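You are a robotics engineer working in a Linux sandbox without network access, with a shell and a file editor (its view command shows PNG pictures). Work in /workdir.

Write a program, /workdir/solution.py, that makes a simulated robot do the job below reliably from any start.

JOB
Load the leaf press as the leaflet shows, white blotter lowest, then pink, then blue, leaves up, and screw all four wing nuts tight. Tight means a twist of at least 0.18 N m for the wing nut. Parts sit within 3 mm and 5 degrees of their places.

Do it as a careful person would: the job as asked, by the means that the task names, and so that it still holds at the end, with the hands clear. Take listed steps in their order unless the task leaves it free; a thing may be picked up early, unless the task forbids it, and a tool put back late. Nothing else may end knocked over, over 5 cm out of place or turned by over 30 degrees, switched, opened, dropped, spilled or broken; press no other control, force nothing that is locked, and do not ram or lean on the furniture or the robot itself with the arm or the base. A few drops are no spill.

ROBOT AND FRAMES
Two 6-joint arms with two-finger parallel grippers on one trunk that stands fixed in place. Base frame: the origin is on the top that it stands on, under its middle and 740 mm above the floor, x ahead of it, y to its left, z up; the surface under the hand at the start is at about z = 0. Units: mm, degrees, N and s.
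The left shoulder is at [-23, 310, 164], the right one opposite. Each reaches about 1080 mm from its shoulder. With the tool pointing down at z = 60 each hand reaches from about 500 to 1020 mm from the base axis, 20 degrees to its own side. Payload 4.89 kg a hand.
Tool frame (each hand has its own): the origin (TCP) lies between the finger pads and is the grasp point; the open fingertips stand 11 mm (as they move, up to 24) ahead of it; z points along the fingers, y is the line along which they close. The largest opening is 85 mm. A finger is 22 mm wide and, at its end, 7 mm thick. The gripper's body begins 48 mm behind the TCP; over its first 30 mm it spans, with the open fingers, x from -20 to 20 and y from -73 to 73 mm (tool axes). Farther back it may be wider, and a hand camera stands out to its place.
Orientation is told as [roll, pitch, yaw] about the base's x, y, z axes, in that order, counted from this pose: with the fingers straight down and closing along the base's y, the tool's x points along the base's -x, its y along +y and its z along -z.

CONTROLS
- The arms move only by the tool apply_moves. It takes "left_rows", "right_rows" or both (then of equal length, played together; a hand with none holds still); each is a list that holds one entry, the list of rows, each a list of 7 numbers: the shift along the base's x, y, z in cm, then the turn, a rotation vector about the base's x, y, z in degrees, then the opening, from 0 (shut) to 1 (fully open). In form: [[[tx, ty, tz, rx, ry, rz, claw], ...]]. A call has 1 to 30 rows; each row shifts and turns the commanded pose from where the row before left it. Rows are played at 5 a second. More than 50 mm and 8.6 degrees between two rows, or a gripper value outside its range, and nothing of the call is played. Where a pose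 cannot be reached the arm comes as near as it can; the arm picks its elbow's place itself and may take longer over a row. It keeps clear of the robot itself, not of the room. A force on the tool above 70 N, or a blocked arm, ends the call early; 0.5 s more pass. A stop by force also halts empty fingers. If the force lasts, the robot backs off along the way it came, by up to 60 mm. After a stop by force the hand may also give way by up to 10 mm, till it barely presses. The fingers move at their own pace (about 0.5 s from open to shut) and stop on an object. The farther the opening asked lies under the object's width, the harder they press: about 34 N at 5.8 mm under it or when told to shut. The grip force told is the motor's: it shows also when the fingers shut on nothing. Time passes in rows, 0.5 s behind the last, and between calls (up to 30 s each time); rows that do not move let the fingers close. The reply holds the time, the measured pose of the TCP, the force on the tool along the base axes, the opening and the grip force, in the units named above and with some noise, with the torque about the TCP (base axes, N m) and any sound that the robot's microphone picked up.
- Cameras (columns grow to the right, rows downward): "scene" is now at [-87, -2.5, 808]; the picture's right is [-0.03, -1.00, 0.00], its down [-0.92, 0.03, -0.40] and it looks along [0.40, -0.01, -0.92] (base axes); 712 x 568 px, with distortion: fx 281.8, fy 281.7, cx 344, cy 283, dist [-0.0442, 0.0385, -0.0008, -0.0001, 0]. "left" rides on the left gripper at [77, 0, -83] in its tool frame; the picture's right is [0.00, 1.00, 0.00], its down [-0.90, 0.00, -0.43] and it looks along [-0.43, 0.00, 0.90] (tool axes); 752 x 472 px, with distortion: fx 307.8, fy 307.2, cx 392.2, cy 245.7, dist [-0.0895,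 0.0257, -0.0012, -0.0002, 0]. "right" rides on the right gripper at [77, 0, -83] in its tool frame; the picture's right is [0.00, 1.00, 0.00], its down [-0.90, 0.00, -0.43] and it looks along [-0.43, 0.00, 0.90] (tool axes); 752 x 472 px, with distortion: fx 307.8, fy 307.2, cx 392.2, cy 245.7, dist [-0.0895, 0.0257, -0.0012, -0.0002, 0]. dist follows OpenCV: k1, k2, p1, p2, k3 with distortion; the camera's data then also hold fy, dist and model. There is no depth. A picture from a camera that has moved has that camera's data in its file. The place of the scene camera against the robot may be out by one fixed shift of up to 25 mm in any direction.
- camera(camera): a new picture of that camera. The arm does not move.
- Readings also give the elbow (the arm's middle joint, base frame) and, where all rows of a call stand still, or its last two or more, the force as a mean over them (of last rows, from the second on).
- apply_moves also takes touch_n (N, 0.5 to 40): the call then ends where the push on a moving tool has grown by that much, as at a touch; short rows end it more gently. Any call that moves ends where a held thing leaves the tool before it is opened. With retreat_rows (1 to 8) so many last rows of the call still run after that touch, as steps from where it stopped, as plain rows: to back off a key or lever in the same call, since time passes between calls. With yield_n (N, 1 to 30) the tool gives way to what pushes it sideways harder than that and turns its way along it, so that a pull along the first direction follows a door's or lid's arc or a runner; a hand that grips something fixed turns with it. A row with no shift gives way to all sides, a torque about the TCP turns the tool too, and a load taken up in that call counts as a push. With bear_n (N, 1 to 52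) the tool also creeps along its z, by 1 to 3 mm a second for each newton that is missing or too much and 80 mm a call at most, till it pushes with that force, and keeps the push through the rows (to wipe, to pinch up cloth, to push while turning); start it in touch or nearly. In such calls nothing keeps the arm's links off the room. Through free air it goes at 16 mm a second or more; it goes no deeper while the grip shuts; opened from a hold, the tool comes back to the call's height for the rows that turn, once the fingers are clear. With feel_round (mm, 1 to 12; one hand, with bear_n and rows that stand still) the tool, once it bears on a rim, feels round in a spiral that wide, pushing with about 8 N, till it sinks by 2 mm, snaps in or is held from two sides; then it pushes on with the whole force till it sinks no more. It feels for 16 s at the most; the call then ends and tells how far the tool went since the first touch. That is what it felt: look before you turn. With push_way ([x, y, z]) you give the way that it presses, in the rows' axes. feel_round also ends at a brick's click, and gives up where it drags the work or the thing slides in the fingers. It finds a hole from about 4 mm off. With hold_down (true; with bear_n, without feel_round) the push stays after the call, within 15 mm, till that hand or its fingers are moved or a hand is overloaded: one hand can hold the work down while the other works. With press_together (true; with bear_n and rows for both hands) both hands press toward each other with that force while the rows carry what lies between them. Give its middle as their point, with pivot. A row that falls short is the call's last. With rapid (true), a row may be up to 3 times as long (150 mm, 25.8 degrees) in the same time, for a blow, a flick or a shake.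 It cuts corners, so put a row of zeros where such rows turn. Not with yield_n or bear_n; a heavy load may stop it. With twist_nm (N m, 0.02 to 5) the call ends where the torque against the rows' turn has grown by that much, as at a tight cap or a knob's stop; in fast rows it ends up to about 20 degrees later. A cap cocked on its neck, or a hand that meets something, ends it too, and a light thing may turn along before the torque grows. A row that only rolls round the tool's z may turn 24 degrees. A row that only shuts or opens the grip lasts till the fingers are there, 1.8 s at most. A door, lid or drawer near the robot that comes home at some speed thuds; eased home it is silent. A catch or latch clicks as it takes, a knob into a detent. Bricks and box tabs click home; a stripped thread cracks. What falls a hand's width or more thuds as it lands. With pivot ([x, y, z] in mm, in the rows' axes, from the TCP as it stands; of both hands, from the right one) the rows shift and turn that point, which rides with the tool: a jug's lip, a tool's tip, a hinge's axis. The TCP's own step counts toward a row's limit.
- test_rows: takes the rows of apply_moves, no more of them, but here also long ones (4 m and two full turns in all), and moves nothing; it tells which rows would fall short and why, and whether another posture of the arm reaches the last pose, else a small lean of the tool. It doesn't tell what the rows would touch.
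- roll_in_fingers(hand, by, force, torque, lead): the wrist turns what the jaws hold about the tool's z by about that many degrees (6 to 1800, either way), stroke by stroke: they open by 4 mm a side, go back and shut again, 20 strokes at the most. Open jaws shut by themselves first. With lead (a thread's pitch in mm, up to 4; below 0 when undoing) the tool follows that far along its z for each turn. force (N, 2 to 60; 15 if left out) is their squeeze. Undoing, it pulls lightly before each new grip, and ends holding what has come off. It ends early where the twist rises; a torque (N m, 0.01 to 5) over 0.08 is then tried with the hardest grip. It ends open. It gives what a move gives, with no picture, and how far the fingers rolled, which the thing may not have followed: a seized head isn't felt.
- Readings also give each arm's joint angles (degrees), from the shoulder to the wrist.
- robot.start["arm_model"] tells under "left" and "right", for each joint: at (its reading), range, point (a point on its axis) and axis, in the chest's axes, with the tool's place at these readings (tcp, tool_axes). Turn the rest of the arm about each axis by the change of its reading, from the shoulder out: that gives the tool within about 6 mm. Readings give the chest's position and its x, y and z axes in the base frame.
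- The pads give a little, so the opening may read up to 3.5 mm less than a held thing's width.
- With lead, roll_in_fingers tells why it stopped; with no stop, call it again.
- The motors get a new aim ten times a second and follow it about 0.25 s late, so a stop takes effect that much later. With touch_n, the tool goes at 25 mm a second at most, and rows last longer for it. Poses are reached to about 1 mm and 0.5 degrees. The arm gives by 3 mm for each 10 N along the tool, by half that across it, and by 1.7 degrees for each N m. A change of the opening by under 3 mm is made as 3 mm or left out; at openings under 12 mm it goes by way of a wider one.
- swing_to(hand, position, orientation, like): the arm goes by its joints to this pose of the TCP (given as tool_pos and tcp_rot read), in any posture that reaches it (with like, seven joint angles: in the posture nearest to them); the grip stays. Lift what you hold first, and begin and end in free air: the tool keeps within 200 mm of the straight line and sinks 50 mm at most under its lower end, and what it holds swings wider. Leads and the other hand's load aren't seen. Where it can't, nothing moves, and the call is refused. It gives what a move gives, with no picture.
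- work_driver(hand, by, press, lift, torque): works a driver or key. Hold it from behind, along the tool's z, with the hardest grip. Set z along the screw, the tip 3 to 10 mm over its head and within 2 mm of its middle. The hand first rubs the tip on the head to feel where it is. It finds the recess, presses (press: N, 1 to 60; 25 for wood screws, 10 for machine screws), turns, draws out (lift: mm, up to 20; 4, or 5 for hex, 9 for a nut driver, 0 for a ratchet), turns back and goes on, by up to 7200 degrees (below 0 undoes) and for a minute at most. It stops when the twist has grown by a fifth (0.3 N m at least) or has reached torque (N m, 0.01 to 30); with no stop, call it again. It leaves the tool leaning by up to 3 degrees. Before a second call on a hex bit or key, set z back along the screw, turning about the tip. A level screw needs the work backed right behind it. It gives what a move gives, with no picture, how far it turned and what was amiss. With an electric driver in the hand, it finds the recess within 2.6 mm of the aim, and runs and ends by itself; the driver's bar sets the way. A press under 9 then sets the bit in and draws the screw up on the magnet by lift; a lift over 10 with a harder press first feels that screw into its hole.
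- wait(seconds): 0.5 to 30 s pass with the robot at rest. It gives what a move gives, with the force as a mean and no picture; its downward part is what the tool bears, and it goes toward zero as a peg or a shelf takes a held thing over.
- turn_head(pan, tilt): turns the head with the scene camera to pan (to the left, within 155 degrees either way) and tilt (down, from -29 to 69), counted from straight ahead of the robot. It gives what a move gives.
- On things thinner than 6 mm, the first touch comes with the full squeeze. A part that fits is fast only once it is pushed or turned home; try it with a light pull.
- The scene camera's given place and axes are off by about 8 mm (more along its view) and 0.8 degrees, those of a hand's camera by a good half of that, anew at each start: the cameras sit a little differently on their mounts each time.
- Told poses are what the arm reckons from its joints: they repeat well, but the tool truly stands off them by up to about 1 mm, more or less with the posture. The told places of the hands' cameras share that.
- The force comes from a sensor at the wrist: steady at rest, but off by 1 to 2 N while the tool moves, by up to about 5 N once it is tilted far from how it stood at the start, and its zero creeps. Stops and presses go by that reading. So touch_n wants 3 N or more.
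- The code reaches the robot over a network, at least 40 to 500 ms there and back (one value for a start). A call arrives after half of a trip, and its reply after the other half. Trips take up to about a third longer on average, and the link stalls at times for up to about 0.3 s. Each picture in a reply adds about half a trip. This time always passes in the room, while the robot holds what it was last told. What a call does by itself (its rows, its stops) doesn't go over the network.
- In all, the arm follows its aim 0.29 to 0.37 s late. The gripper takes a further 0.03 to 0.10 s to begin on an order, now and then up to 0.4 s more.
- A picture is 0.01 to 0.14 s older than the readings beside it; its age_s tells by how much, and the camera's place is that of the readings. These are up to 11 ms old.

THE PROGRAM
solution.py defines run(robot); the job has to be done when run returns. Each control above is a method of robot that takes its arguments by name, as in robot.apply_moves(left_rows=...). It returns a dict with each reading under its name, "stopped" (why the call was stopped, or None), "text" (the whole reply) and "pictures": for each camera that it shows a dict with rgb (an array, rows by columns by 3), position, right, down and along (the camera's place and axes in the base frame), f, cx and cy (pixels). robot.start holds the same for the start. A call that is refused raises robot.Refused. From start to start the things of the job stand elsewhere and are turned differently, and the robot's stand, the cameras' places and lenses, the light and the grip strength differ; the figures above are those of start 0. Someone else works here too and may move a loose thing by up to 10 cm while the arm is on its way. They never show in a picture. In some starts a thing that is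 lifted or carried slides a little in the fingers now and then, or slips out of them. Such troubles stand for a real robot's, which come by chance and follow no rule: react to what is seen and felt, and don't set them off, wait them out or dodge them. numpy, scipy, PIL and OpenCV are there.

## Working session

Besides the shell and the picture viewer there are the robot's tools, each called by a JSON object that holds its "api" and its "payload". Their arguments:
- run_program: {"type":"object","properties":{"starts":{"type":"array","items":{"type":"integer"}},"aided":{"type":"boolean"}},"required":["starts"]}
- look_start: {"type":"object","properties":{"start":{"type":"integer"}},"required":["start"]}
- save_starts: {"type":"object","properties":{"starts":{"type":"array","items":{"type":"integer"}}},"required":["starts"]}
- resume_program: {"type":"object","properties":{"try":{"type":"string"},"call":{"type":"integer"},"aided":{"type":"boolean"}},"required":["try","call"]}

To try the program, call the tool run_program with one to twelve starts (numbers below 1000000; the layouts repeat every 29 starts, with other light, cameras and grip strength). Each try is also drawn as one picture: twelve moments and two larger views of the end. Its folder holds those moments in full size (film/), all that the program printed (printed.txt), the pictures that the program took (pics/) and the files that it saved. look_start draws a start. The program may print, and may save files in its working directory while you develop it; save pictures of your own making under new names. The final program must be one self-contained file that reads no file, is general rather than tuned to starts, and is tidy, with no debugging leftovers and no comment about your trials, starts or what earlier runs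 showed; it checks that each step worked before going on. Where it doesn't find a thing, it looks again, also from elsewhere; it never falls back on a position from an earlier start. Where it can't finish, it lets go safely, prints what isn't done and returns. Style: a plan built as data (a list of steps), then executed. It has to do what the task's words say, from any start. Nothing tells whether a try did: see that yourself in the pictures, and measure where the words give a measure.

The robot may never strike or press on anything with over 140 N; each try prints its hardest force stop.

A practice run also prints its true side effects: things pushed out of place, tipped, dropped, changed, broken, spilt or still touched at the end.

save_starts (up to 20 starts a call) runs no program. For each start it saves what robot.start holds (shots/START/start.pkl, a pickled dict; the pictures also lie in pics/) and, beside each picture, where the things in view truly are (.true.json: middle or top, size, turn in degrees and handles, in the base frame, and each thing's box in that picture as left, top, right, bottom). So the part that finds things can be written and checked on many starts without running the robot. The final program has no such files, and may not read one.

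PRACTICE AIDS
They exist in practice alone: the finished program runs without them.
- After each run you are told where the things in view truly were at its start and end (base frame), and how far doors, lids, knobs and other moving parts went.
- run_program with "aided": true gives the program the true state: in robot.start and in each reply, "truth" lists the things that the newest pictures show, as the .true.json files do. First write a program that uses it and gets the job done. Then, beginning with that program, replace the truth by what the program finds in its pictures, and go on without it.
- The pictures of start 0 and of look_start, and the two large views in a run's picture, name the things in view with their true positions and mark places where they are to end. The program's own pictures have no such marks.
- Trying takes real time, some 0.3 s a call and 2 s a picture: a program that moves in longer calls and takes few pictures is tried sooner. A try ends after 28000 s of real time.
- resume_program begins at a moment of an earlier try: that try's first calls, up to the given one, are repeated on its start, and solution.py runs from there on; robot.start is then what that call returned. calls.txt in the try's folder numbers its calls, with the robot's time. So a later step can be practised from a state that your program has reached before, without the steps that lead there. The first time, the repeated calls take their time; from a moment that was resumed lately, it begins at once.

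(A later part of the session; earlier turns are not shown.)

```bash
cd /workdir && cat src/00_head.py src/10_arm.py src/20_motion.py
```

```text
"""Load the leaf press as the leaflet shows and screw its four wing nuts tight.

The job is the list PLAN at the end of this file.  Above it stand, in this order: geometry, the
arms' kinematics and clearance, motion, vision, and the skills that the plan's steps use.
Lengths are in mm and angles in degrees; a pose is a 4 x 4 matrix in the robot's base frame.
"""
import itertools
from dataclasses import dataclass, field, replace

import cv2
import numpy as np
from scipy import ndimage
from scipy.optimize import least_squares
from scipy.spatial.transform import Rotation


class Trouble(Exception):
    """Something did not work; the step may be tried again."""


# ---------------------------------------------------------------------------------- geometry

X, Y, Z = np.eye(3)
FINGERS_DOWN = np.diag([-1.0, 1.0, -1.0, 1.0])


def shift(x=0.0, y=0.0, z=0.0):
    pose = np.eye(4)
    pose[:3, 3] = x, y, z
    return pose


def turn(vector):
    """The pose that turns by a rotation vector."""
    pose = np.eye(4)
    pose[:3, :3] = Rotation.from_rotvec(vector, degrees=True).as_matrix()
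    return pose


def nudge(step):
    """The pose of a shift (three numbers) and a rotation vector (three more)."""
    return shift(*step[:3]) @ turn(step[3:6])


def flat(x, y, z, yaw):
    return shift(x, y, z) @ turn(Z * yaw)


def pointing(yaw, lean=0.0):
    """Tool axes that lean about the closing line; a lean over 0 has the camera on the upper side."""
    return turn(Z * yaw) @ turn(Y * lean) @ FINGERS_DOWN


def inverse(pose):
    return np.linalg.inv(pose)


def apply(pose, points):
    return np.asarray(points, float) @ pose[:3, :3].T + pose[:3, 3]


def between(start, end):
    """The shift and the rotation vector, in base axes, that lead from one pose to another."""
    spin = Rotation.from_matrix(end[:3, :3] @ start[:3, :3].T).as_rotvec(degrees=True)
    return end[:3, 3] - start[:3, 3], spin


def gap(start, end):
    """Distance and angle between two poses."""
    return tuple(np.linalg.norm(part) for part in between(start, end))


def yaw_of(pose):
    return np.degrees(np.arctan2(pose[1, 0], pose[0, 0]))


def tilt_of(pose):
    return np.degrees(np.arccos(np.clip(pose[2, 2], -1, 1)))


def wrap(angle, period=360.0):
    return (angle + period / 2) % period - period / 2


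def unit(vectors):
    return vectors / np.maximum(np.linalg.norm(vectors, axis=-1, keepdims=True), 1e-9)


def segment_distance(points, starts, ends):
    """Distances from points (..., n, 3) to segments (..., m, 3), as (..., n, m)."""
    along = (ends - starts)[..., None, :, :]
    offset = points[..., :, None, :] - starts[..., None, :, :]
    share = (offset * along).sum(-1) / np.maximum((along * along).sum(-1), 1e-9)
    return np.linalg.norm(offset - np.clip(share, 0, 1)[..., None] * along, axis=-1)


def box_distance(points, boxes):
    """Signed distance from points (..., 3) to the nearest of the boxes (middle pose, size)."""
    nearest = np.full(points.shape[:-1], 1e3)
    for middle, size in boxes:
        out = np.abs((points - middle[:3, 3]) @ middle[:3, :3]) - np.asarray(size) / 2
        nearest = np.minimum(nearest, np.linalg.norm(np.maximum(out, 0), axis=-1) + np.minimum(out.max(-1), 0))
    return nearest


# ------------------------------------------------------------------- kinematics and clearance

FULL_OPENING = 85.0
FINGER_WIDTH, FINGER_THICKNESS = 22.0, 7.5
CAMERA_BODY = (83.0, 0.0, -98.0)
GUARD = 25.0            # what the robot keeps free between its own links
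TRAVEL_FLOOR = 78.0     # nothing on the table stands this high
MAST = [((0, 0, 0), (0, 0, 25), 45 + 12), ((60, 8, 94), (-70, 8, 94), 16), ((60, -8, 94), (-70, -8, 94), 16),
        ((0, 0, 30), (0, 0, 90), 32), ((0, 0, 100), (-100, 0, 810), 18)]
LEAFLET_FOOT, LEAFLET_SLOPE, LEAFLET_TOP = 540.0, 0.45, 280.0


def tip_reach(opening):
    """How far the fingertips stand ahead of the TCP; they swing on links of 57.5 mm."""
    return np.sqrt(57.5 ** 2 - (opening / 2 - 5.5) ** 2) - 33.0


def fingertips(opening):
    """Tool-frame points on the ends of the fingers."""
    return np.array([(x, sign * (opening / 2 + y), tip_reach(opening)) for sign in (-1, 1)
                     for x in np.linspace(-0.5, 0.5, 4) * FINGER_WIDTH for y in (0, FINGER_THICKNESS)])


def hand_balls(opening):
    """Balls (tool-frame middle, radius) that cover the gripper and its camera."""
    tip, side = tip_reach(opening), opening / 2
    balls = [((0, 0, z), 39) for z in (-200, -170, -140, -112)]
    balls += [((0, y, -68), 21) for y in (-52, -26, 0, 26, 52)]
    balls += [(CAMERA_BODY, 21), ((55, 0, -108), 12), ((-44, 0, -96), 19), ((-44, 0, -116), 19)]
    for sign, x in itertools.product((-1, 1), (-1, 1)):
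        balls += [((7.2 * x, sign * (side + 3.8), tip - back), 3.8) for back in (3.8, 10, 17)]
        balls += [((5 * x, sign * (side + 7), tip - back), 7) for back in (19, 30, 41)]
        balls += [((7 * x, sign * (side + 18), tip - 54), 13)]
    return np.array([middle for middle, _ in balls], float), np.array([radius for _, radius in balls], float)


class Arm:
    """One arm: its latest readings, its kinematics and the shape of its links.

    Joint vectors hold the six joints that move: pan, shoulder, elbow and three at the wrist.
    """
    MOVING = [0, 1, 3, 4, 5, 6]

    def __init__(self, name, start):
        model = start["arm_model"][name]
        point, axis = np.array(model["point"], float), np.array(model["axis"], float)
        self.name = name
        self.side = np.sign(axis[0, 2])
        self.root = point[0] + start["chest position"]
        self.limits = np.array(model["range"], float)[self.MOVING]
        across = self.side * axis[1]
        self.shoulder_out = (point[1] - point[0]) @ across
        self.wrist_out = (point[5] - point[0]) @ across
        self.upper, self.fore = (np.linalg.norm(np.cross(point[j] - point[i], across)) for i, j in ((1, 3), (3, 4)))
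        self.knuckle = abs((point[6] - point[5]) @ axis[5])
        self.hand = abs((model["tcp"] - point[5]) @ axis[6])
        self.eye = np.eye(4)        # the camera's true pose in its told one
        self.grey = None            # the table's tint in this camera
        self.calibrated = False
        self.read(start)
        self.asked = self.opening
        self.held = None
        self.parking = None

    def read(self, reply):
        def told(key):
            return np.array(reply[f"{self.name}_{key}"], float)
        self.pose = shift(*told("tool_pos")) @ FINGERS_DOWN
        self.pose[:3, :3] = Rotation.from_euler("xyz", told("tcp_rot"), degrees=True).as_matrix() @ self.pose[:3, :3]
        self.joints = told("joint angles")[self.MOVING]
        self.force, self.torque = told("wrist_force"), told("wrist_torque")
        self.opening, self.squeeze = float(told("grip_width")), float(told("grip_force"))

    def chain(self, joints):
        """Tool poses and link capsules (start, end, radius) for joint vectors (n, 6)."""
        pan, lift, elbow, pitch, swing, roll = np.radians(np.atleast_2d(joints)).T[..., None]
        ahead = np.cos(self.side * pan) * X + np.sin(self.side * pan) * Y
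        out = self.side * np.cross(Z, ahead)

        def ray(angle):
            return np.sin(angle) * ahead + np.cos(angle) * Z
        root = self.root + 0 * ahead
        bend = root + self.upper * ray(lift)
        wrist = bend + self.fore * ray(lift + elbow)
        knuckle = ray(lift + elbow - pitch + np.pi / 2)
        neck = wrist + self.wrist_out * out + self.knuckle * knuckle
        z = np.cos(swing) * out + np.sin(swing) * ray(lift + elbow - pitch + np.pi)
        x = -np.cos(roll) * knuckle - np.sin(self.side * roll) * np.cross(z, knuckle)
        poses = np.tile(np.eye(4), (len(z), 1, 1))
        poses[:, :3] = np.stack([x, np.cross(z, x), z, neck + self.hand * z], -1)
        shoulder = root + self.shoulder_out * out
        links = [(root * (1, 1, 0), root * (1, 1, 0) + 30 * Z, 75), (root - 100 * Z, root + 20 * Z, 60),
                 (root + 38 * out, root + 158 * out, 60), (shoulder, shoulder + 400 * ray(lift), 50),
                 (bend + 27 * out, bend + 147 * out, 55), (bend + 7 * out, wrist + 7 * out, 38),
                 (wrist - 13 * out, wrist + 127 * out, 48), (neck - 110 * knuckle, neck + 10 * knuckle, 46),
                 (neck - 20 * z, neck + 130 * z, 40)]
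        return poses, links

    def solve(self, pose):
        """The joints that give a tool pose, in the elbow-up posture, or None."""
        x, z = pose[:3, 0], pose[:3, 2]
        neck = pose[:3, 3] - self.hand * z - self.root
        radius = np.hypot(neck[0], neck[1])
        if radius < self.wrist_out + 10:
            return None
        bearing = np.arctan2(neck[1], neck[0]) - self.side * np.arcsin(self.wrist_out / radius)
        ahead = np.array([np.cos(bearing), np.sin(bearing), 0])
        swing = np.arccos(np.clip(self.side * (z[1] * ahead[0] - z[0] * ahead[1]), -1, 1))
        slope = np.arctan2(-z[2], z @ ahead)
        knuckle = np.sin(slope) * ahead + np.cos(slope) * Z
        wrist = neck - self.knuckle * knuckle
        joints = self.fold(self.side * bearing, wrist @ ahead, wrist[2], slope, swing,
                           self.side * np.arctan2(np.cross(x, knuckle) @ z, -x @ knuckle))
        joints[0] = wrap(joints[0])
        inside = np.all((joints > self.limits[:, 0] + 2) & (joints < self.limits[:, 1] - 2))
        return joints if inside and joints[2] > 10 and 12 < joints[4] < 168 else None

    def fold(self, pan, reach, height, slope, swing, roll):
        """Joints from the wrist's place in the arm's plane and the hand's angles (in radians)."""
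        cosine = np.clip((reach ** 2 + height ** 2 - self.upper ** 2 - self.fore ** 2)
                         / (2 * self.upper * self.fore), -1, 1)
        elbow = np.arccos(cosine)
        lift = np.arctan2(reach, height) - np.arctan2(self.fore * np.sin(elbow), self.upper + self.fore * cosine)
        return np.degrees(np.stack([pan, lift, elbow, lift + elbow + np.pi / 2 - slope, swing, roll], -1))

    def to_course(self, joints):
        """Coordinates in which a straight line is a level arc round the arm's foot."""
        pan, lift, elbow, pitch, swing, roll = np.radians(joints)
        slope = lift + elbow - pitch + np.pi / 2
        reach = self.upper * np.sin(lift) + self.fore * np.sin(lift + elbow)
        return np.array([pan, reach, self.chain(joints)[0][0, 2, 3], slope, swing, roll])

    def from_course(self, course):
        pan, reach, height, slope, swing, roll = np.transpose(course)
        height = height - self.root[2] + self.hand * np.sin(swing) * np.sin(slope) - self.knuckle * np.cos(slope)
        return self.fold(pan, reach, height, slope, swing, roll)

    def balls(self, joints, opening):
        """Balls that cover all that moves: middles (n, m, 3), radii, and the link of each."""
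        poses, links = self.chain(joints)
        middles, radii, owners = [], [], []
        for index, count in ((2, 3), (3, 8), (4, 3), (5, 9), (6, 4), (7, 4), (8, 2)):
            start, end, radius = links[index]
            for share in np.linspace(0, 1 if index < 8 else 0.3, count):
                middles.append(start + share * (end - start))
                radii.append(radius)
                owners.append(index)
        points, sizes = hand_balls(opening)
        hand = np.einsum("nij,mj->nmi", poses[:, :3, :3], points) + poses[:, None, :3, 3]
        return (np.concatenate([np.stack(middles, 1), hand], 1), np.concatenate([radii, sizes]),
                np.array(owners + [9] * len(sizes)), poses, links)

    def capsules(self, joints):
        """The whole arm at one joint vector as an obstacle: starts, ends, radii."""
        poses, links = self.chain(joints)
        parts = [(start[0], end[0], radius) for start, end, radius in links]
        parts += [(*apply(poses[0], ends), radius) for ends, radius in (
            ([(0, -55, -68), (0, 55, -68)], 22), ([(0, -50, -60), (0, -47, 5)], 14),
            ([(0, 50, -60), (0, 47, 5)], 14), ([(-45, 0, -105), CAMERA_BODY], 21))]
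        return [np.array(column, float) for column in zip(*parts)]

    def clearance(self, joints, opening, other, boxes=(), load=None):
        """Free room, at each joint vector, towards the robot itself and towards the room.

        other: the other arm's capsules, if it counts.  load: tool-frame points of what the hand holds.
        """
        middles, radii, owners, poses, links = self.balls(joints, opening)
        if load is not None:
            carried = np.einsum("nij,mj->nmi", poses[:, :3, :3], load) + poses[:, None, :3, 3]
            middles = np.concatenate([middles, carried], 1)
            radii = np.concatenate([radii, np.zeros(len(load))])
            owners = np.concatenate([owners, np.full(len(load), 9)])
        coarse = (radii > 3.9) | (radii == 0)
        outer = coarse & (owners >= 6)

        def room_to(chosen, starts, ends, sizes):
            return (segment_distance(middles[:, chosen], starts, ends) - sizes - radii[chosen, None]).min((1, 2))
        starts, ends = (np.stack([link[i] for link in links[:4]], 1) for i in (0, 1))
        own = np.minimum.reduce([
            room_to(outer, starts, ends, np.array([link[2] for link in links[:4]])) - GUARD,
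            room_to(coarse, *other) - GUARD if other else np.full(len(poses), 1e3),
            room_to(coarse, *(np.array(column, float) for column in zip(*MAST))) - 5])
        behind = (LEAFLET_FOOT + LEAFLET_SLOPE * middles[..., 2] - middles[..., 0]) / np.hypot(1, LEAFLET_SLOPE)
        own = np.minimum(own, (np.maximum(behind, middles[..., 2] - LEAFLET_TOP) - radii).min(1))
        low = owners >= 5
        free = np.minimum(middles[:, low, 2], box_distance(middles[:, low], boxes)) - radii[low]
        return own, free, radii[low]


# ------------------------------------------------------------------------------------ motion

ROW_SHIFT, ROW_TURN, ROW_ROLL, CALL_ROWS = 42.0, 8.0, 22.0, 30
PARK_PANS = (100, 135, 165, 70)


class Slipped(Trouble):
    """What the hand held has left it."""


def straight(start, end, step=ROW_SHIFT, angle=ROW_TURN):
    """Poses from one pose (left out) to another."""
    move, spin = between(start, end)
    count = int(max(1, np.ceil(np.linalg.norm(move) / step), np.ceil(np.linalg.norm(spin) / angle)))
    poses = []
    for share in np.arange(1, count + 1) / count:
        pose = turn(spin * share) @ start
        pose[:3, 3] = start[:3, 3] + move * share
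        poses.append(pose)
    return poses


def thinned(start, poses, step=ROW_SHIFT, angle=ROW_TURN):
    """The fewest of these closely spaced poses that keep each row within its limits."""
    kept = [start]
    for pose, following in zip(poses, poses[1:]):
        distance, degrees = gap(kept[-1], following)
        if distance > step or degrees > angle:
            kept.append(pose)
    return kept[1:] + list(poses[-1:])


def rows_of(start, poses, opening):
    claw = float(np.clip(opening / FULL_OPENING, 0, 1))
    steps = [between(a, b) for a, b in zip([start] + poses, poses)]
    return [[*map(float, move / 10), *map(float, spin), claw] for move, spin in steps]


class Rig:
    """The robot: moves its arms along clear ways and takes its pictures."""

    def __init__(self, robot):
        self.robot = robot
        self.arms = [Arm(name, robot.start) for name in ("left", "right")]
        self.reply = robot.start

    def other(self, arm):
        return self.arms[arm is self.arms[0]]

    def note(self, reply):
        self.reply = reply
        for arm in self.arms:
            arm.read(reply)
        return reply["stopped"]

    def play(self, arm, poses, opening=None, rest=0, **options):
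        """Play poses as rows, then rest for some; tells why the robot stopped early, or None."""
        arm.asked = arm.asked if opening is None else opening
        poses = list(poses) or [arm.pose]
        rows = rows_of(arm.pose, poses + poses[-1:] * rest, arm.asked)
        for first in range(0, len(rows), CALL_ROWS):
            stopped = self.note(self.robot.apply_moves(
                **{arm.name + "_rows": [rows[first:first + CALL_ROWS]]}, **options))
            if stopped and arm.held and arm.opening < arm.held.width - 4:
                raise Slipped(f"the {arm.held.kind.name} slipped out of the {arm.name} hand")
            if stopped:
                return stopped
        return None

    def follow(self, arm, poses, opening=None, rest=1, **options):
        """Play poses that should meet nothing."""
        stopped = self.play(arm, poses, opening, rest, **options)
        distance, degrees = gap(arm.pose, poses[-1]) if poses else (0, 0)
        if stopped or distance > 3 or degrees > 2:
            raise Trouble(f"the {arm.name} hand did not get there: {stopped or 'it fell short'}")

    def allows(self, arm, poses):
        """Whether the robot itself finds that the arm can go along these poses."""
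        for step, angle in ((80, 20), (120, 30), (200, 45), (400, 90)):
            few = thinned(arm.pose, poses, step, angle)
            if len(few) <= CALL_ROWS:
                break
        try:
            answer = self.robot.test_rows(**{arm.name + "_rows": [rows_of(arm.pose, few, arm.asked)]})
        except self.robot.Refused:
            return True
        return "fall short" not in answer["text"]

    # -- finding ways

    def lifted(self, arm, pose, opening, load=None):
        """The pose straight above from which the hand can travel over everything on the table."""
        points, radii = hand_balls(opening)
        lowest = (apply(pose, points)[:, 2] - radii).min()
        if load is not None:
            lowest = min(lowest, apply(pose, load)[:, 2].min())
        return shift(z=max(0.0, TRAVEL_FLOOR + 4 - lowest)) @ pose

    def route(self, arm, start, end, opening, load=None, other=None):
        """Closely spaced poses from one joint vector to another, clear of robot and room, or None."""
        other = other or self.other(arm).capsules(self.other(arm).joints)

        def room(joints):
            own, free, _ = arm.clearance(joints, opening, other, load=load)
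            return own, free.min(1) - TRAVEL_FLOOR
        own, free = room(np.array([start, end]))
        needed = np.minimum(own - 1, 12), np.minimum(free - 1, 0)
        first, last = arm.to_course(start), arm.to_course(end)
        scale = np.array([700, 1, 1, 320, 320, 300])

        def attempt(corners):
            line = np.concatenate([np.linspace(a, b, int(np.linalg.norm((b - a) * scale) / 8) + 2)[1:]
                                   for a, b in zip(corners, corners[1:])])
            joints = arm.from_course(line)
            if np.any(joints < arm.limits[:, 0] + 1) or np.any(joints > arm.limits[:, 1] - 1) or joints[:, 2].min() < 8:
                return None
            spaced = np.arange(0, len(joints), 2)
            for have, (at_start, at_end) in zip(room(joints[spaced]), needed):
                if np.any(have < min(at_start, at_end)):
                    return None
            return list(arm.chain(joints)[0])

        def detours():
            yield []
            for reach, rise in sorted(itertools.product((0, 60, 130, 220), (0, 60, 140, 260)), key=sum)[1:]:
                least = min(first[1], last[1]) + reach
                yield [np.array([c[0], max(c[1], least), c[2] + rise, *c[3:]]) for c in (first, last)]
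            chance = np.random.default_rng(0)
            for attempt_number in range(150):
                shares = np.sort(chance.uniform(0, 1, 1 + attempt_number % 2))
                yield [first + share * (last - first) + chance.normal(0, 1, 6) * (0.25, 110, 0, 0.3, 0.3, 0.6)
                       + (0, 30, chance.uniform(0, 280), 0, 0, 0) for share in shares]
        for vias in detours():
            poses = attempt([first, *vias, last])
            if poses:
                return poses
        return None

    def way(self, arm, start, end, opening, load=None, other=None):
        """Up, over and down again: the three legs from one pose to another, or None."""
        above = [self.lifted(arm, pose, opening, load) for pose in (start, end)]
        joints = [arm.solve(pose) for pose in above]
        if start is arm.pose and gap(start, above[0])[0] < 1:
            joints[0] = arm.joints
        over = None if any(q is None for q in joints) else self.route(arm, *joints, opening, load, other)
        return over and [straight(start, above[0], 10), over, straight(above[1], end, 10)]

    def travel(self, arm, pose, opening=None, rest=2):
        """Take the hand to a pose by way of the travelling height, with the other arm out of the way."""
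        opening = arm.asked if opening is None else opening
        self.make_room(arm, pose, opening)
        self.cross(arm, pose, opening, rest)

    def cross(self, arm, pose, opening, rest):
        load = None if arm.held is None else arm.held.outline()
        legs = self.way(arm, arm.pose, pose, max(opening, arm.opening), load)
        if not legs:
            raise Trouble(f"no clear way for the {arm.name} hand")
        poses = [arm.pose]
        for leg in legs:
            if any(gap(poses[-1], step)[0] > 0.5 or gap(poses[-1], step)[1] > 0.3 for step in leg):
                poses += thinned(poses[-1], leg) + leg[-1:]
        self.follow(arm, poses[1:-1], opening, rest)

    def settle(self, arm, pose):
        """Make a short move, and mend what is left of it."""
        for _ in range(4):
            distance, degrees = gap(arm.pose, pose)
            if distance < 0.2 and degrees < 0.2:
                break
            self.follow(arm, straight(arm.pose, pose, 10, 4), rest=2)

    # -- keeping the idle arm out of the way

    @staticmethod
    def parked(arm, pan):
        return arm.from_course([np.radians(-pan), 300.0, 300.0, np.pi / 2, np.pi / 2, 0.0])

    def best_parking(self, arm, joints, opening):
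        """The other arm's parking angle that leaves room for these joints, and that room."""
        other = self.other(arm)
        pans = sorted(PARK_PANS, key=lambda pan: pan != other.parking)
        if np.linalg.norm(arm.chain(joints)[0][:, :2, 3] - other.root[:2], axis=1).min() > 520:
            pans = pans[:1]
        rooms = [arm.clearance(joints, opening, other.capsules(self.parked(other, pan)))[0].min() for pan in pans]
        return next((pan, room) for pan, room in zip(pans, rooms) if room >= min(max(rooms), 25) - 3)

    def make_room(self, arm, pose, opening):
        joints = [arm.solve(place) for place in (pose, self.lifted(arm, pose, opening))]
        if any(q is None for q in joints):
            raise Trouble(f"out of the {arm.name} hand's reach")
        self.park(self.other(arm), self.best_parking(arm, np.array(joints), opening)[0])
        arm.parking = None

    def park(self, arm, pan=PARK_PANS[0]):
        if arm.parking != pan:
            joints = self.parked(arm, pan)
            joints[5] = np.clip(arm.joints[5], -60, 60)
            self.cross(arm, arm.chain(joints)[0][0], arm.asked, 0)
            arm.parking = pan
```

```bash
cd /workdir && cat src/30_parts.py src/40_vision.py
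```

```text
# --------------------------------------------------------------------------------- the parts
# A part's frame lies in the middle of its underside, z up; it is gripped along its y.

BASE_TOP, STUD_TOP = 14.0, 68.0
STUDS = [(50.0, 33.0), (-50.0, -33.0), (50.0, -33.0), (-50.0, 33.0)]
STOP_HOLES = [(86.0, 0.0), (-86.0, 0.0)]
BOARD_TOP, RISER_TOP, HOLDER_TOP = 6.0, 14.0, 20.0


@dataclass(frozen=True)
class Colour:
    """A stretch of hues (log red/green, log blue/green) and of log brightness, against the table's."""
    first: tuple
    last: tuple
    spread: float
    light: tuple

    def likeness(self, tint):
        first, along = np.array(self.first), np.subtract(self.last, self.first)
        offset = tint[..., :2] - first
        offset -= np.clip(offset @ along / (along @ along), 0, 1)[..., None] * along
        off_light = tint[..., 2] - np.clip(tint[..., 2], *self.light)
        return 1 / (1 + ((offset ** 2).sum(-1) / self.spread ** 2 + (off_light / 0.2) ** 2) ** 2)


PINE = Colour((0.12, -0.14), (0.21, -0.33), 0.055, (-0.45, 1.2))
KRAFT = Colour((0.24, -0.26), (0.30, -0.38), 0.06, (-0.6, 0.7))
WALNUT = Colour((0.17, -0.05), (0.42, -0.36), 0.075, (-2.0, -0.2))
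BRASS = Colour((0.15, -0.52), (0.32, -1.5), 0.2, (-1.8, 1.2))
WHITE = Colour((0.0, 0.0), (0.05, -0.03), 0.07, (0.1, 1.3))
PINK = Colour((0.24, 0.08), (0.36, 0.02), 0.09, (-0.4, 1.0))
BLUE = Colour((-0.18, 0.16), (-0.26, 0.24), 0.08, (0.0, 1.0))
GREEN = Colour((-0.28, -0.22), (-0.48, -0.38), 0.10, (-1.2, 0.4))
STEEL = Colour((-0.04, -0.02), (0.10, 0.10), 0.10, (-0.5, 1.3))
FELT = Colour((-0.14, 0.13), (-0.20, 0.26), 0.08, (-1.5, -0.1))
TABLE = Colour((-0.04, -0.04), (0.02, 0.03), 0.07, (-0.8, 0.3))


def circle(radius, z, count=24, middle=(0, 0)):
    angles = np.arange(count) * 2 * np.pi / count
    return np.stack([middle[0] + radius * np.cos(angles), middle[1] + radius * np.sin(angles),
                     np.full(count, float(z))], 1)


def corners(size):
    return np.array(list(itertools.product((-0.5, 0.5), (-0.5, 0.5), (0, 1)))) * size


def rim(length, width, z, spacing):
    """Edge samples (point, outward direction, whether the part's colour lies inside) of a rectangle."""
    samples = []
    for out, side, across, along in ((X, Y, length, width), (Y, X, width, length)):
        count = int(np.clip(along / spacing, 10, 36))
        for sign, place in itertools.product((-1, 1), np.linspace(2 - along / 2, along / 2 - 2, count)):
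            samples.append([*(sign * across / 2 * out + place * side + z * Z), *(sign * out), 1])
    return samples


def ring(radius, z, middle=(0, 0), hole=False, count=14, coloured=1):
    """Edge samples of a disc or of a hole."""
    return [[*point, *((-1 if hole else 1) * out), coloured]
            for point, out in zip(circle(radius, z, count, middle), circle(1, 0, count))]


@dataclass(frozen=True)
class Grip:
    """A way to pinch a part: at a point of it, along one of its axes."""
    height: float           # of the point, over the part's underside
    width: float
    dip: float              # how far under the point the fingertips should reach
    least: float            # and how far they must
    axis: tuple = (0, 1, 0)
    cost: float = 0.0


@dataclass(eq=False)
class Kind:
    """A sort of part: its size, its looks, the ways in which it can lie and be gripped."""
    name: str
    size: tuple
    colour: Colour
    grips: list = field(default_factory=list)
    edges: list = field(default_factory=list)       # samples on its top; without them its outline is used
    pieces: list = None                             # convex pieces, as corner points
    rests: list = None                              # attitude on a level support, and period of its yaw
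    support: float = RISER_TOP                      # the height on which it is laid out
    wobble: float = 1.0                             # how far off its attitude it tends to lie
    drop: float = 3.0                               # how far over its seat it may be let go
    planted: "Kind" = None                          # what shows of it when it stands in a hole

    def __post_init__(self):
        self.edges = np.array(self.edges, float).reshape(-1, 7)
        self.pieces = self.pieces or [corners(self.size)]
        self.rests = self.rests or [(np.eye(4), 180)]
        self.middle = shift(z=self.size[2] / 2)
        self.round = self.rests[0][1] == 0

    def points(self):
        return np.concatenate(self.pieces)

    def stagings(self):
        """The attitudes in which it can be set down on the table without falling over."""
        return [attitude for attitude, _ in self.rests[1 if self.planted else 0:]]

    def look(self, pose):
        return self.planted if self.planted and tilt_of(pose) < 45 else self


def sheet(name, thickness, colour):
    grip = Grip(thickness / 2, 58.0, min(thickness / 2 + 1.5, 4.5), 0.5)
    return Kind(name, (161.0, 58.0, thickness), colour, [grip], rim(161.0, 58.0, thickness, 4))


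def drum(*rings):
    return np.concatenate([circle(radius, z) for radius, z in rings])


def wing(sign):
    outline = [(5.0, 2.5), (11.0, 4.3), (16.0, 10.4), (16.0, 16.0), (12.9, 18.2), (8.7, 16.2), (5.0, 9.5)]
    return np.array([(x, sign * y, z) for y, z in outline for x in (-1.2, 1.2)])


BASE = Kind("press base", (204.0, 104.0, BASE_TOP), PINE, support=0.0, wobble=0.3, edges=(
    rim(204.0, 103.4, BASE_TOP, 5)
    + [s for hole in STOP_HOLES for s in ring(4.47, BASE_TOP, hole, hole=True)]
    + [s for stud in STUDS for s in ring(1.95, STUD_TOP + 0.3, stud, count=10, coloured=0)]))
WHITE_BLOTTER = sheet("white blotter", 3.0, WHITE)
PINK_BLOTTER = sheet("pink blotter", 3.0, PINK)
BLUE_BLOTTER = sheet("blue blotter", 3.0, BLUE)
CARD = sheet("drying card", 4.0, KRAFT)
PLATE = sheet("pressing plate", 9.0, GREEN)
BATTEN = Kind("clamp batten", (92.0, 22.0, 12.0), WALNUT, [Grip(6.0, 22.0, 4.5, -1.5)],
              rim(91.6, 21.6, 12.0, 3) + [s for x in (-33, 33) for s in ring(3.9, 12.0, (x, 0), hole=True)],
              support=BOARD_TOP / 2, wobble=6.0)
WASHER = Kind("washer", (18.0, 18.0, 2.0), STEEL, [Grip(1.0, 18.0, 5.0, 0.2)],
              ring(9.05, 2.0, count=40) + ring(3.25, 2.0, hole=True, count=18),
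              pieces=[drum((9, 0), (9, 2))], rests=[(np.eye(4), 0)], drop=6.0)
STOP = Kind("end stop", (8.0, 8.0, 44.0), WALNUT, [Grip(35.0, 8.0, 8.0, 1.5)], support=7.0, wobble=2.0, drop=0.0,
            pieces=[drum((3, 0), (4, 1), (4, 43), (3, 44))],
            rests=[(np.eye(4), 0), (shift(-22, 0, 4) @ turn(90 * Y), 180)])
STOP.planted = replace(STOP, pieces=[drum((4.15, 13), (4, 43), (3, 44))])
NUT = Kind("wing nut", (13.0, 32.0, 18.2), BRASS,
           [Grip(13.2, 32.0, 6.0, 0.4), Grip(8.7, 17.4, 5.0, -0.2, axis=(0, 0, 1), cost=25)],
           support=BOARD_TOP / 2, wobble=8.0, pieces=[drum((6.5, 0), (5.1, 9.4)), wing(1), wing(-1)],
           rests=[(np.eye(4), 180), (shift(-9.1, 0, 6.5) @ turn(90 * Y), 360)])

# ------------------------------------------------------------------------------------ vision

EDGE_NOISE = 0.35       # pixels


def finger_boxes(opening):
    """Tool-frame boxes (middle pose, size) of the fingers and their links, a little oversize."""
    tip, side = tip_reach(opening), opening / 2
    return [(shift(0, sign * (side + y), tip - back), size) for sign in (-1, 1) for y, back, size in (
        (3.7, 19, (24, 9.5, 40)), (10, 27, (18, 12, 42)), (17, 66, (42, 36, 52)))]


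def blocked(origin, points, boxes):
    """Which of the points are hidden from the origin behind one of the boxes."""
    rays = (points - origin).reshape(-1, 3).T
    hidden = np.zeros(rays.shape[1], bool)
    for middle, size in boxes:
        start, half = (origin - middle[:3, 3]) @ middle[:3, :3], np.array(size) / 2
        slowness = 1 / (middle[:3, :3].T @ rays + 1e-9)
        a, b = (-half - start)[:, None] * slowness, (half - start)[:, None] * slowness
        enter, leave = np.minimum(a, b).max(0), np.maximum(a, b).min(0)
        hidden |= (enter < leave) & (enter < 1) & (leave > 0)
    return hidden.reshape(points.shape[:-1])


class Picture:
    """A picture with its camera's place.  A hand's picture also knows the tool's pose."""

    def __init__(self, shot, arm=None):
        self.rgb = np.float32(shot["rgb"])
        self.told = np.eye(4)
        self.told[:3] = np.stack([shot[key] for key in ("right", "down", "along", "position")], 1)
        self.focus = np.array([shot["f"], shot.get("fy", shot["f"])])
        self.centre = np.array([shot["cx"], shot["cy"]]) - 0.5
        self.lens = np.array(shot.get("dist", np.zeros(5)), float)
        self.arm = arm
        self.tool = None if arm is None else arm.pose.copy()
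        self.screens = [] if arm is None else [(arm.pose @ m, size) for m, size in finger_boxes(arm.opening)]
        self.grey = self.table_colour()

    @property
    def pose(self):
        return self.told if self.arm is None else self.told @ self.arm.eye

    def project(self, points, pose=None):
        pose = self.pose if pose is None else pose
        local = (points - pose[:3, 3]) @ pose[:3, :3]
        depth = np.maximum(local[..., 2], 1.0)
        x, y = local[..., 0] / depth, local[..., 1] / depth
        k1, k2, p1, p2, _ = self.lens
        square = np.minimum(x * x + y * y, 4.0)
        radial = 1 + square * (k1 + k2 * square)
        return self.centre + self.focus * np.stack([x * radial + 2 * p1 * x * y + p2 * (square + 2 * x * x),
                                                    y * radial + p1 * (square + 2 * y * y) + 2 * p2 * x * y], -1)

    def shows(self, points, screens=()):
        pixels = self.project(points)
        inside = ((pixels > 5) & (pixels < np.array(self.rgb.shape[1::-1]) - 6)).all(-1)
        return inside & ~blocked(self.pose[:3, 3], points, [*self.screens, *screens])

    def colours(self, pixels):
        pixels = np.float32(pixels)
        return cv2.remap(self.rgb, pixels[..., 0], pixels[..., 1], cv2.INTER_LINEAR, borderMode=cv2.BORDER_REPLICATE)

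    @staticmethod
    def raw_tint(colours):
        red, green, blue = np.moveaxis(np.log(np.maximum(colours, 0) + 4), -1, 0)
        return np.stack([red - green, blue - green, green], -1)

    def tint(self, colours):
        return self.raw_tint(colours) - self.grey

    def table_colour(self):
        """The tint of the bare table, which shows the camera's colour cast and exposure."""
        points = plane_grid((270, 0), (280, 800), 8.0, 0.0)
        tints = self.raw_tint(self.colours(self.project(points)))[self.shows(points)]
        known = getattr(self.arm, "grey", None)
        grey = np.array([-0.07, -0.11, np.log(120)]) if known is None else known.copy()
        for reach in (0.12, 0.08, 0.06, 0.05) if known is None else (0.05,):
            near = tints[(np.linalg.norm(tints[:, :2] - grey[:2], axis=1) < reach) & (tints[:, 2] > np.log(45))]
            if len(near) > 60:
                grey[2] = np.percentile(near[:, 2], 60)
                grey[:2] = np.median(near[:, :2], 0) if known is None else grey[:2]
        return grey

    def plan_view(self, colour, points):
        """How much each point of a grid has a colour, and whether it can be seen."""
        seen = self.shows(points)
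        return np.float32(colour.likeness(self.tint(self.colours(self.project(points)))) * seen), np.float32(seen)


def plane_grid(middle, reach, step, z):
    """Level points, with x along the columns and y along the rows."""
    x, y = (m + step * np.arange(-int(r / step), int(r / step) + 1) for m, r in zip(middle, np.broadcast_to(reach, 2)))
    return np.stack([*np.meshgrid(x, y), np.full((len(y), len(x)), float(z))], -1)


# -- searching by colour and shape

def stencil(kind, pose, eye, z, cells):
    """Masks of a part and of its surroundings, as a view from the eye casts them on the level z."""
    step, half, band = np.linalg.norm(kind.size) / cells, int(0.7 * cells), cells // 18
    body = np.zeros((2 * half + 1,) * 2, np.uint8)
    middle = (pose @ kind.middle)[:2, 3]
    for piece in kind.pieces:
        points = apply(pose, piece[piece[:, 2] == kind.size[2]] if len(kind.edges) else piece)
        cast = eye + (points - eye) * ((z - eye[2]) / (points[:, 2:] - eye[2]))
        hull = cv2.convexHull(np.int32(((cast[:, :2] - middle) / step + half) * 16 + 0.5))
        cv2.fillConvexPoly(body, hull, 1, shift=4)
    kernel = np.ones((2 * band + 1,) * 2, np.uint8)
    around = cv2.dilate(body, kernel) - body
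    if min(kind.size[:2]) > 40:
        body -= cv2.erode(body, kernel)         # leaves cover a blotter's middle
    return np.float32(body / body.sum()), np.float32(around / around.sum())


def match(picture, kind, attitude, place, yaws, cells, slack):
    """The best (score, yaw, place) of a part near a place, on a grid of so many cells to its length."""
    step = np.linalg.norm(kind.size) / cells
    like, seen = picture.plan_view(kind.colour, plane_grid(place[:2], (int(0.7 * cells) + slack + 0.5) * step,
                                                           step, place[2]))
    trials = []
    for yaw in yaws:
        masks = stencil(kind, flat(place[0], place[1], 0, yaw) @ attitude, picture.pose[:3, 3], place[2], cells)
        body, around = (cv2.matchTemplate(like, mask, cv2.TM_CCORR) for mask in masks)
        if not seen.all():
            body /= np.maximum(cv2.matchTemplate(seen, masks[0], cv2.TM_CCORR), 0.7)
            around /= np.maximum(cv2.matchTemplate(seen, masks[1], cv2.TM_CCORR), 0.3)
        _, score, _, at = cv2.minMaxLoc(body - 0.7 * around)
        trials.append((score, yaw, place + np.array([at[0] - slack, at[1] - slack, 0]) * step))
    return max(trials, key=lambda trial: trial[0])


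def peaks_of(scores, grid, spacing, least, most):
    """The highest peaks (score, point) of scores on a grid, before the leaflet."""
    peaks = np.argwhere((scores == ndimage.maximum_filter(scores, int(spacing) | 1)) & (scores > least)
                        & (grid[..., 0] < LEAFLET_FOOT - 10))
    return sorted(((scores[tuple(at)], grid[tuple(at)]) for at in peaks), key=lambda peak: -peak[0])[:most]


def spot_washers(picture, middle, reach, support):
    """Washers have the table's colour, so they are found by their two round edges."""
    step = 0.9
    grid = plane_grid(middle[:2], reach, step, support + WASHER.size[2])
    light = cv2.GaussianBlur(np.log(picture.colours(picture.project(grid)).mean(-1) + 20), (0, 0), 0.7)
    slope = cv2.Sobel(light, cv2.CV_32F, 1, 0) + 1j * cv2.Sobel(light, cv2.CV_32F, 0, 1)
    direction = slope ** 2 / (np.abs(slope) ** 2 + 0.15 ** 2) * picture.shows(grid)
    offsets = plane_grid((0, 0), 12, step, 0) @ (1, 1j, 0)
    rings = [np.exp(-(np.abs(offsets) - radius) ** 2 / 0.8) for radius in (9.0, 3.25)]
    radial = np.exp(2j * np.angle(offsets)) * (0.7 * rings[0] / rings[0].sum() + 0.3 * rings[1] / rings[1].sum())
    scores = sum(cv2.filter2D(np.float32(part(direction)), -1, np.float32(part(radial))) for part in (np.real, np.imag))
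    return [(score, shift(x, y, support)) for score, (x, y, _) in peaks_of(scores, grid, 20, 0.3, 10)]


def spot(picture, kind, middle, reach, rest, support):
    """Rough poses (score, pose) of parts of one kind in a picture, within reach of a place."""
    if kind is WASHER:
        return spot_washers(picture, middle, reach, support)
    attitude, period = kind.rests[rest]
    attitude = shift(z=support) @ attitude
    kind = kind.look(attitude)
    z = apply(attitude, kind.edges[:1, :3] if len(kind.edges) else kind.points())[:, 2].mean()
    width = min(max(kind.size[1], 10), 60)
    step = max(width / 10, 1.5)
    grid = plane_grid(middle[:2], reach, step, z)
    blurred = cv2.GaussianBlur(picture.plan_view(kind.colour, grid)[0], (0, 0), 0.35 * width / step)
    blurred -= 0.7 * cv2.GaussianBlur(blurred, (0, 0), 0.9 * width / step)
    found = []
    for _, place in peaks_of(blurred, grid, 1.2 * width / step, 0.09, 10 if period else 30):
        score, yaw, place = match(picture, kind, attitude, place, range(0, period or 1, 12), 36, 15)
        if score > 0.2:
            yaws = yaw + np.arange(-6, 7, 2) if period else [0]
            score, yaw, place = match(picture, kind, attitude, place, yaws, 72, 5)
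        if score > 0.25:
            found.append((score, flat(place[0], place[1], 0, yaw) @ attitude))
    return apart(kind, found)


def apart(kind, found):
    """The best of scored poses (score, pose, ...) that do not stand for one and the same part."""
    kept = []
    for entry in sorted(found, key=lambda entry: -entry[0]):
        if not any(overlap(kind, entry[1], kind, other[1]) for other in kept):
            kept.append(entry)
    return kept


def overlap(kind, pose, other_kind, other_pose):
    """Whether, seen from above, a part's middle lies so near another part that both cannot be there."""
    middle, other = pose @ kind.middle, other_pose @ other_kind.middle
    point = np.append(middle[:2, 3], other[2, 3])
    return box_distance(point, [(other, other_kind.size)]) < min(max(min(kind.size[:2]) / 2 - 1, 6), 12)


# -- fitting a part to the edges in pictures

def expected_edges(picture, kind, pose):
    """Part-frame points on edges that the picture should show, their normals in it, and their flags."""
    if len(kind.edges):
        points, outward = kind.edges[:, :3], kind.edges[:, 3:6]
        pixels, beside, outside = (picture.project(apply(pose, points + 0.1 * step))
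                                   for step in (0, np.cross(Z, outward), outward))
        normals = unit(beside - pixels)[:, ::-1] * (1, -1)
        return points, normals * np.sign(((outside - pixels) * normals).sum(1))[:, None], kind.edges[:, 6]
    hulls, samples = [], []
    for owner, piece in enumerate(kind.pieces):
        pixels = picture.project(apply(pose, piece))
        order = cv2.convexHull(np.float32(pixels), returnPoints=False)[:, 0]
        a, b = pixels[order], pixels[np.roll(order, -1)]
        normals = unit(b - a)[:, ::-1] * (1, -1)
        hulls.append((a, normals))
        ends = np.concatenate([[0], np.cumsum(np.linalg.norm(b - a, axis=1))])
        places = np.linspace(0, ends[-1], max(16, int(ends[-1] / 2.2)), endpoint=False)
        side = np.searchsorted(ends, places, "right") - 1
        share = ((places - ends[side]) / np.diff(ends)[side])[:, None]
        points = piece[order[side]] * (1 - share) + piece[np.roll(order, -1)[side]] * share
        samples.append(np.column_stack([points, normals[side], np.full(len(side), owner)]))
    samples = np.concatenate(samples)
    pixels = picture.project(apply(pose, samples[:, :3]))
    free = np.ones(len(samples), bool)
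    for owner, (a, normals) in enumerate(hulls):
        free &= (samples[:, 5] == owner) | (((pixels[:, None] - a) * normals).sum(-1).max(1) > 0.7)
    return samples[free, :3], samples[free, 3:5], np.full(free.sum(), 2)


@dataclass
class Sighting:
    """Where points of a part were found in a picture, each across its edge."""
    picture: Picture
    points: np.ndarray
    pixels: np.ndarray
    normals: np.ndarray
    coloured: np.ndarray
    sought: int
    total: int

    def misses(self, pose, camera=None):
        return ((self.picture.project(apply(pose, self.points), camera) - self.pixels) * self.normals).sum(1)


def sight(picture, kind, pose, reach, screens=()):
    """Search across each expected edge, up to so many pixels away, for the real one."""
    points, normals, flags = expected_edges(picture, kind, pose)
    total = len(points)
    usable = picture.shows(apply(pose, points), screens) & ((flags > 0) | (reach < 3))
    points, normals, flags = points[usable], normals[usable], flags[usable]
    pixels = picture.project(apply(pose, points))
    if len(points) == 0:
        return Sighting(picture, points, pixels, normals, flags, 0, total)
    offsets = np.arange(-reach - 2.5, reach + 2.6, 0.5)
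    line = pixels[:, None] + offsets[:, None] * normals[:, None]
    sideways = (normals[:, ::-1] * (1, -1))[:, None]
    profile = sum(picture.colours(line + k * sideways) for k in (-0.8, 0, 0.8)) / 3
    light = (profile @ (0.3, 0.59, 0.11))[..., None]
    slope = np.linalg.norm(ndimage.gaussian_filter1d(light + 0.6 * (profile - light), 1.3, axis=1, order=1), axis=-1)
    like = kind.colour.likeness(picture.tint(profile))
    before, here, after = slope[:, 3:-5], slope[:, 4:-4], slope[:, 5:-3]
    inner, outer, offsets = like[:, :-8], like[:, 8:], offsets[4:-4]
    contrast = here / (light[:, 4:-4, 0] + 25)
    score = (np.sqrt(np.minimum(contrast, 0.25)) * np.exp(-0.5 * (offsets / (0.8 * reach)) ** 2)
             * np.where(flags[:, None] > 0, 0.25 + inner, 1)
             * (1 - np.where(flags[:, None] > 1, 0.8, 0.3 * flags[:, None]) * outer))
    score *= (here >= before) & (here > after) & (contrast > 0.012)
    at = np.arange(len(points)), score.argmax(1)
    between_steps = 0.25 * (before - after)[at] / np.minimum((before - 2 * here + after)[at], -1e-6)
    found = score[at] > 0
    pixels = pixels + (offsets[at[1]] + between_steps)[:, None] * normals
    coloured = np.where(flags > 0, inner[at], 1)
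    return Sighting(picture, points[found], pixels[found], normals[found], coloured[found], len(points), total)


def robust_solve(misses, step, spread, scale, rounds=3):
    """Gauss-Newton on a step that makes the misses small; spread is its prior, scale a tolerable miss."""
    for _ in range(rounds):
        now = misses(step)
        slopes = np.stack([misses(step + 0.01 * axis) - now for axis in np.eye(len(step))], 1) / 0.01
        weights = 1 / (1 + (now / scale) ** 2) ** 2 / max(scale, 2 * EDGE_NOISE) ** 2
        prior = np.diag(1 / np.square(spread))
        step = step - np.linalg.solve((slopes.T * weights) @ slopes + prior, (slopes.T * weights) @ now + prior @ step)
    return step


@dataclass
class Fit:
    pose: np.ndarray
    quality: float          # the share of the sought edges that lie where they should
    shown: float            # the share of the part's edges that could be sought
    colour: float           # how far the part has its kind's colour along them
    sightings: list

    def trust(self, shown=0.7):
        return self.quality * min(1, self.shown / shown) * min(1, self.colour / 0.55)


def fit(pictures, kind, pose, spread, axes=None, screens=(), reaches=(6, 4, 2.5, 2)):
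    """Refine a part's pose.  spread: how far it may be off, along and about axes at the part's middle."""
    frame = (np.eye(4) if axes is None else axes).copy()
    frame[:3, 3] = (pose @ kind.middle)[:3, 3]
    local = inverse(frame) @ pose
    step = np.zeros(6)
    for reach in reaches:
        sightings = [sight(picture, kind, pose, reach, screens) for picture in pictures]

        def misses(trial):
            moved = frame @ nudge(trial) @ local
            return np.concatenate([s.misses(moved) for s in sightings])
        step = robust_solve(misses, step, spread, max(reach / 3, 0.7))
        pose = frame @ nudge(step) @ local
    close = [np.abs(s.misses(pose)) < 0.9 for s in sightings]
    return Fit(pose, min(c.sum() / max(s.sought, 1) for c, s in zip(close, sightings)),
               max(s.sought / max(s.total, 1) for s in sightings),
               min(s.coloured[c].mean() if c.any() else 0 for c, s in zip(close, sightings)), sightings)



def detect(picture, kind, middle, reach, supports, rests=None, screens=()):
    """Fits (trust, pose, fit) of the parts of one kind that a picture shows near a place."""
    found = []
    for rest, support in itertools.product(rests or range(len(kind.rests)), supports):
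        for score, pose in spot(picture, kind, middle, reach, rest, support):
            wobble = kind.wobble
            result = fit([picture], kind.look(pose), pose, (4, 4, 5, wobble, wobble, 6), screens=screens)
            found.append((result.trust() * min(1, score / 0.35), result.pose, result))
    return apart(kind, [entry for entry in found if entry[0] > 0.3])
```

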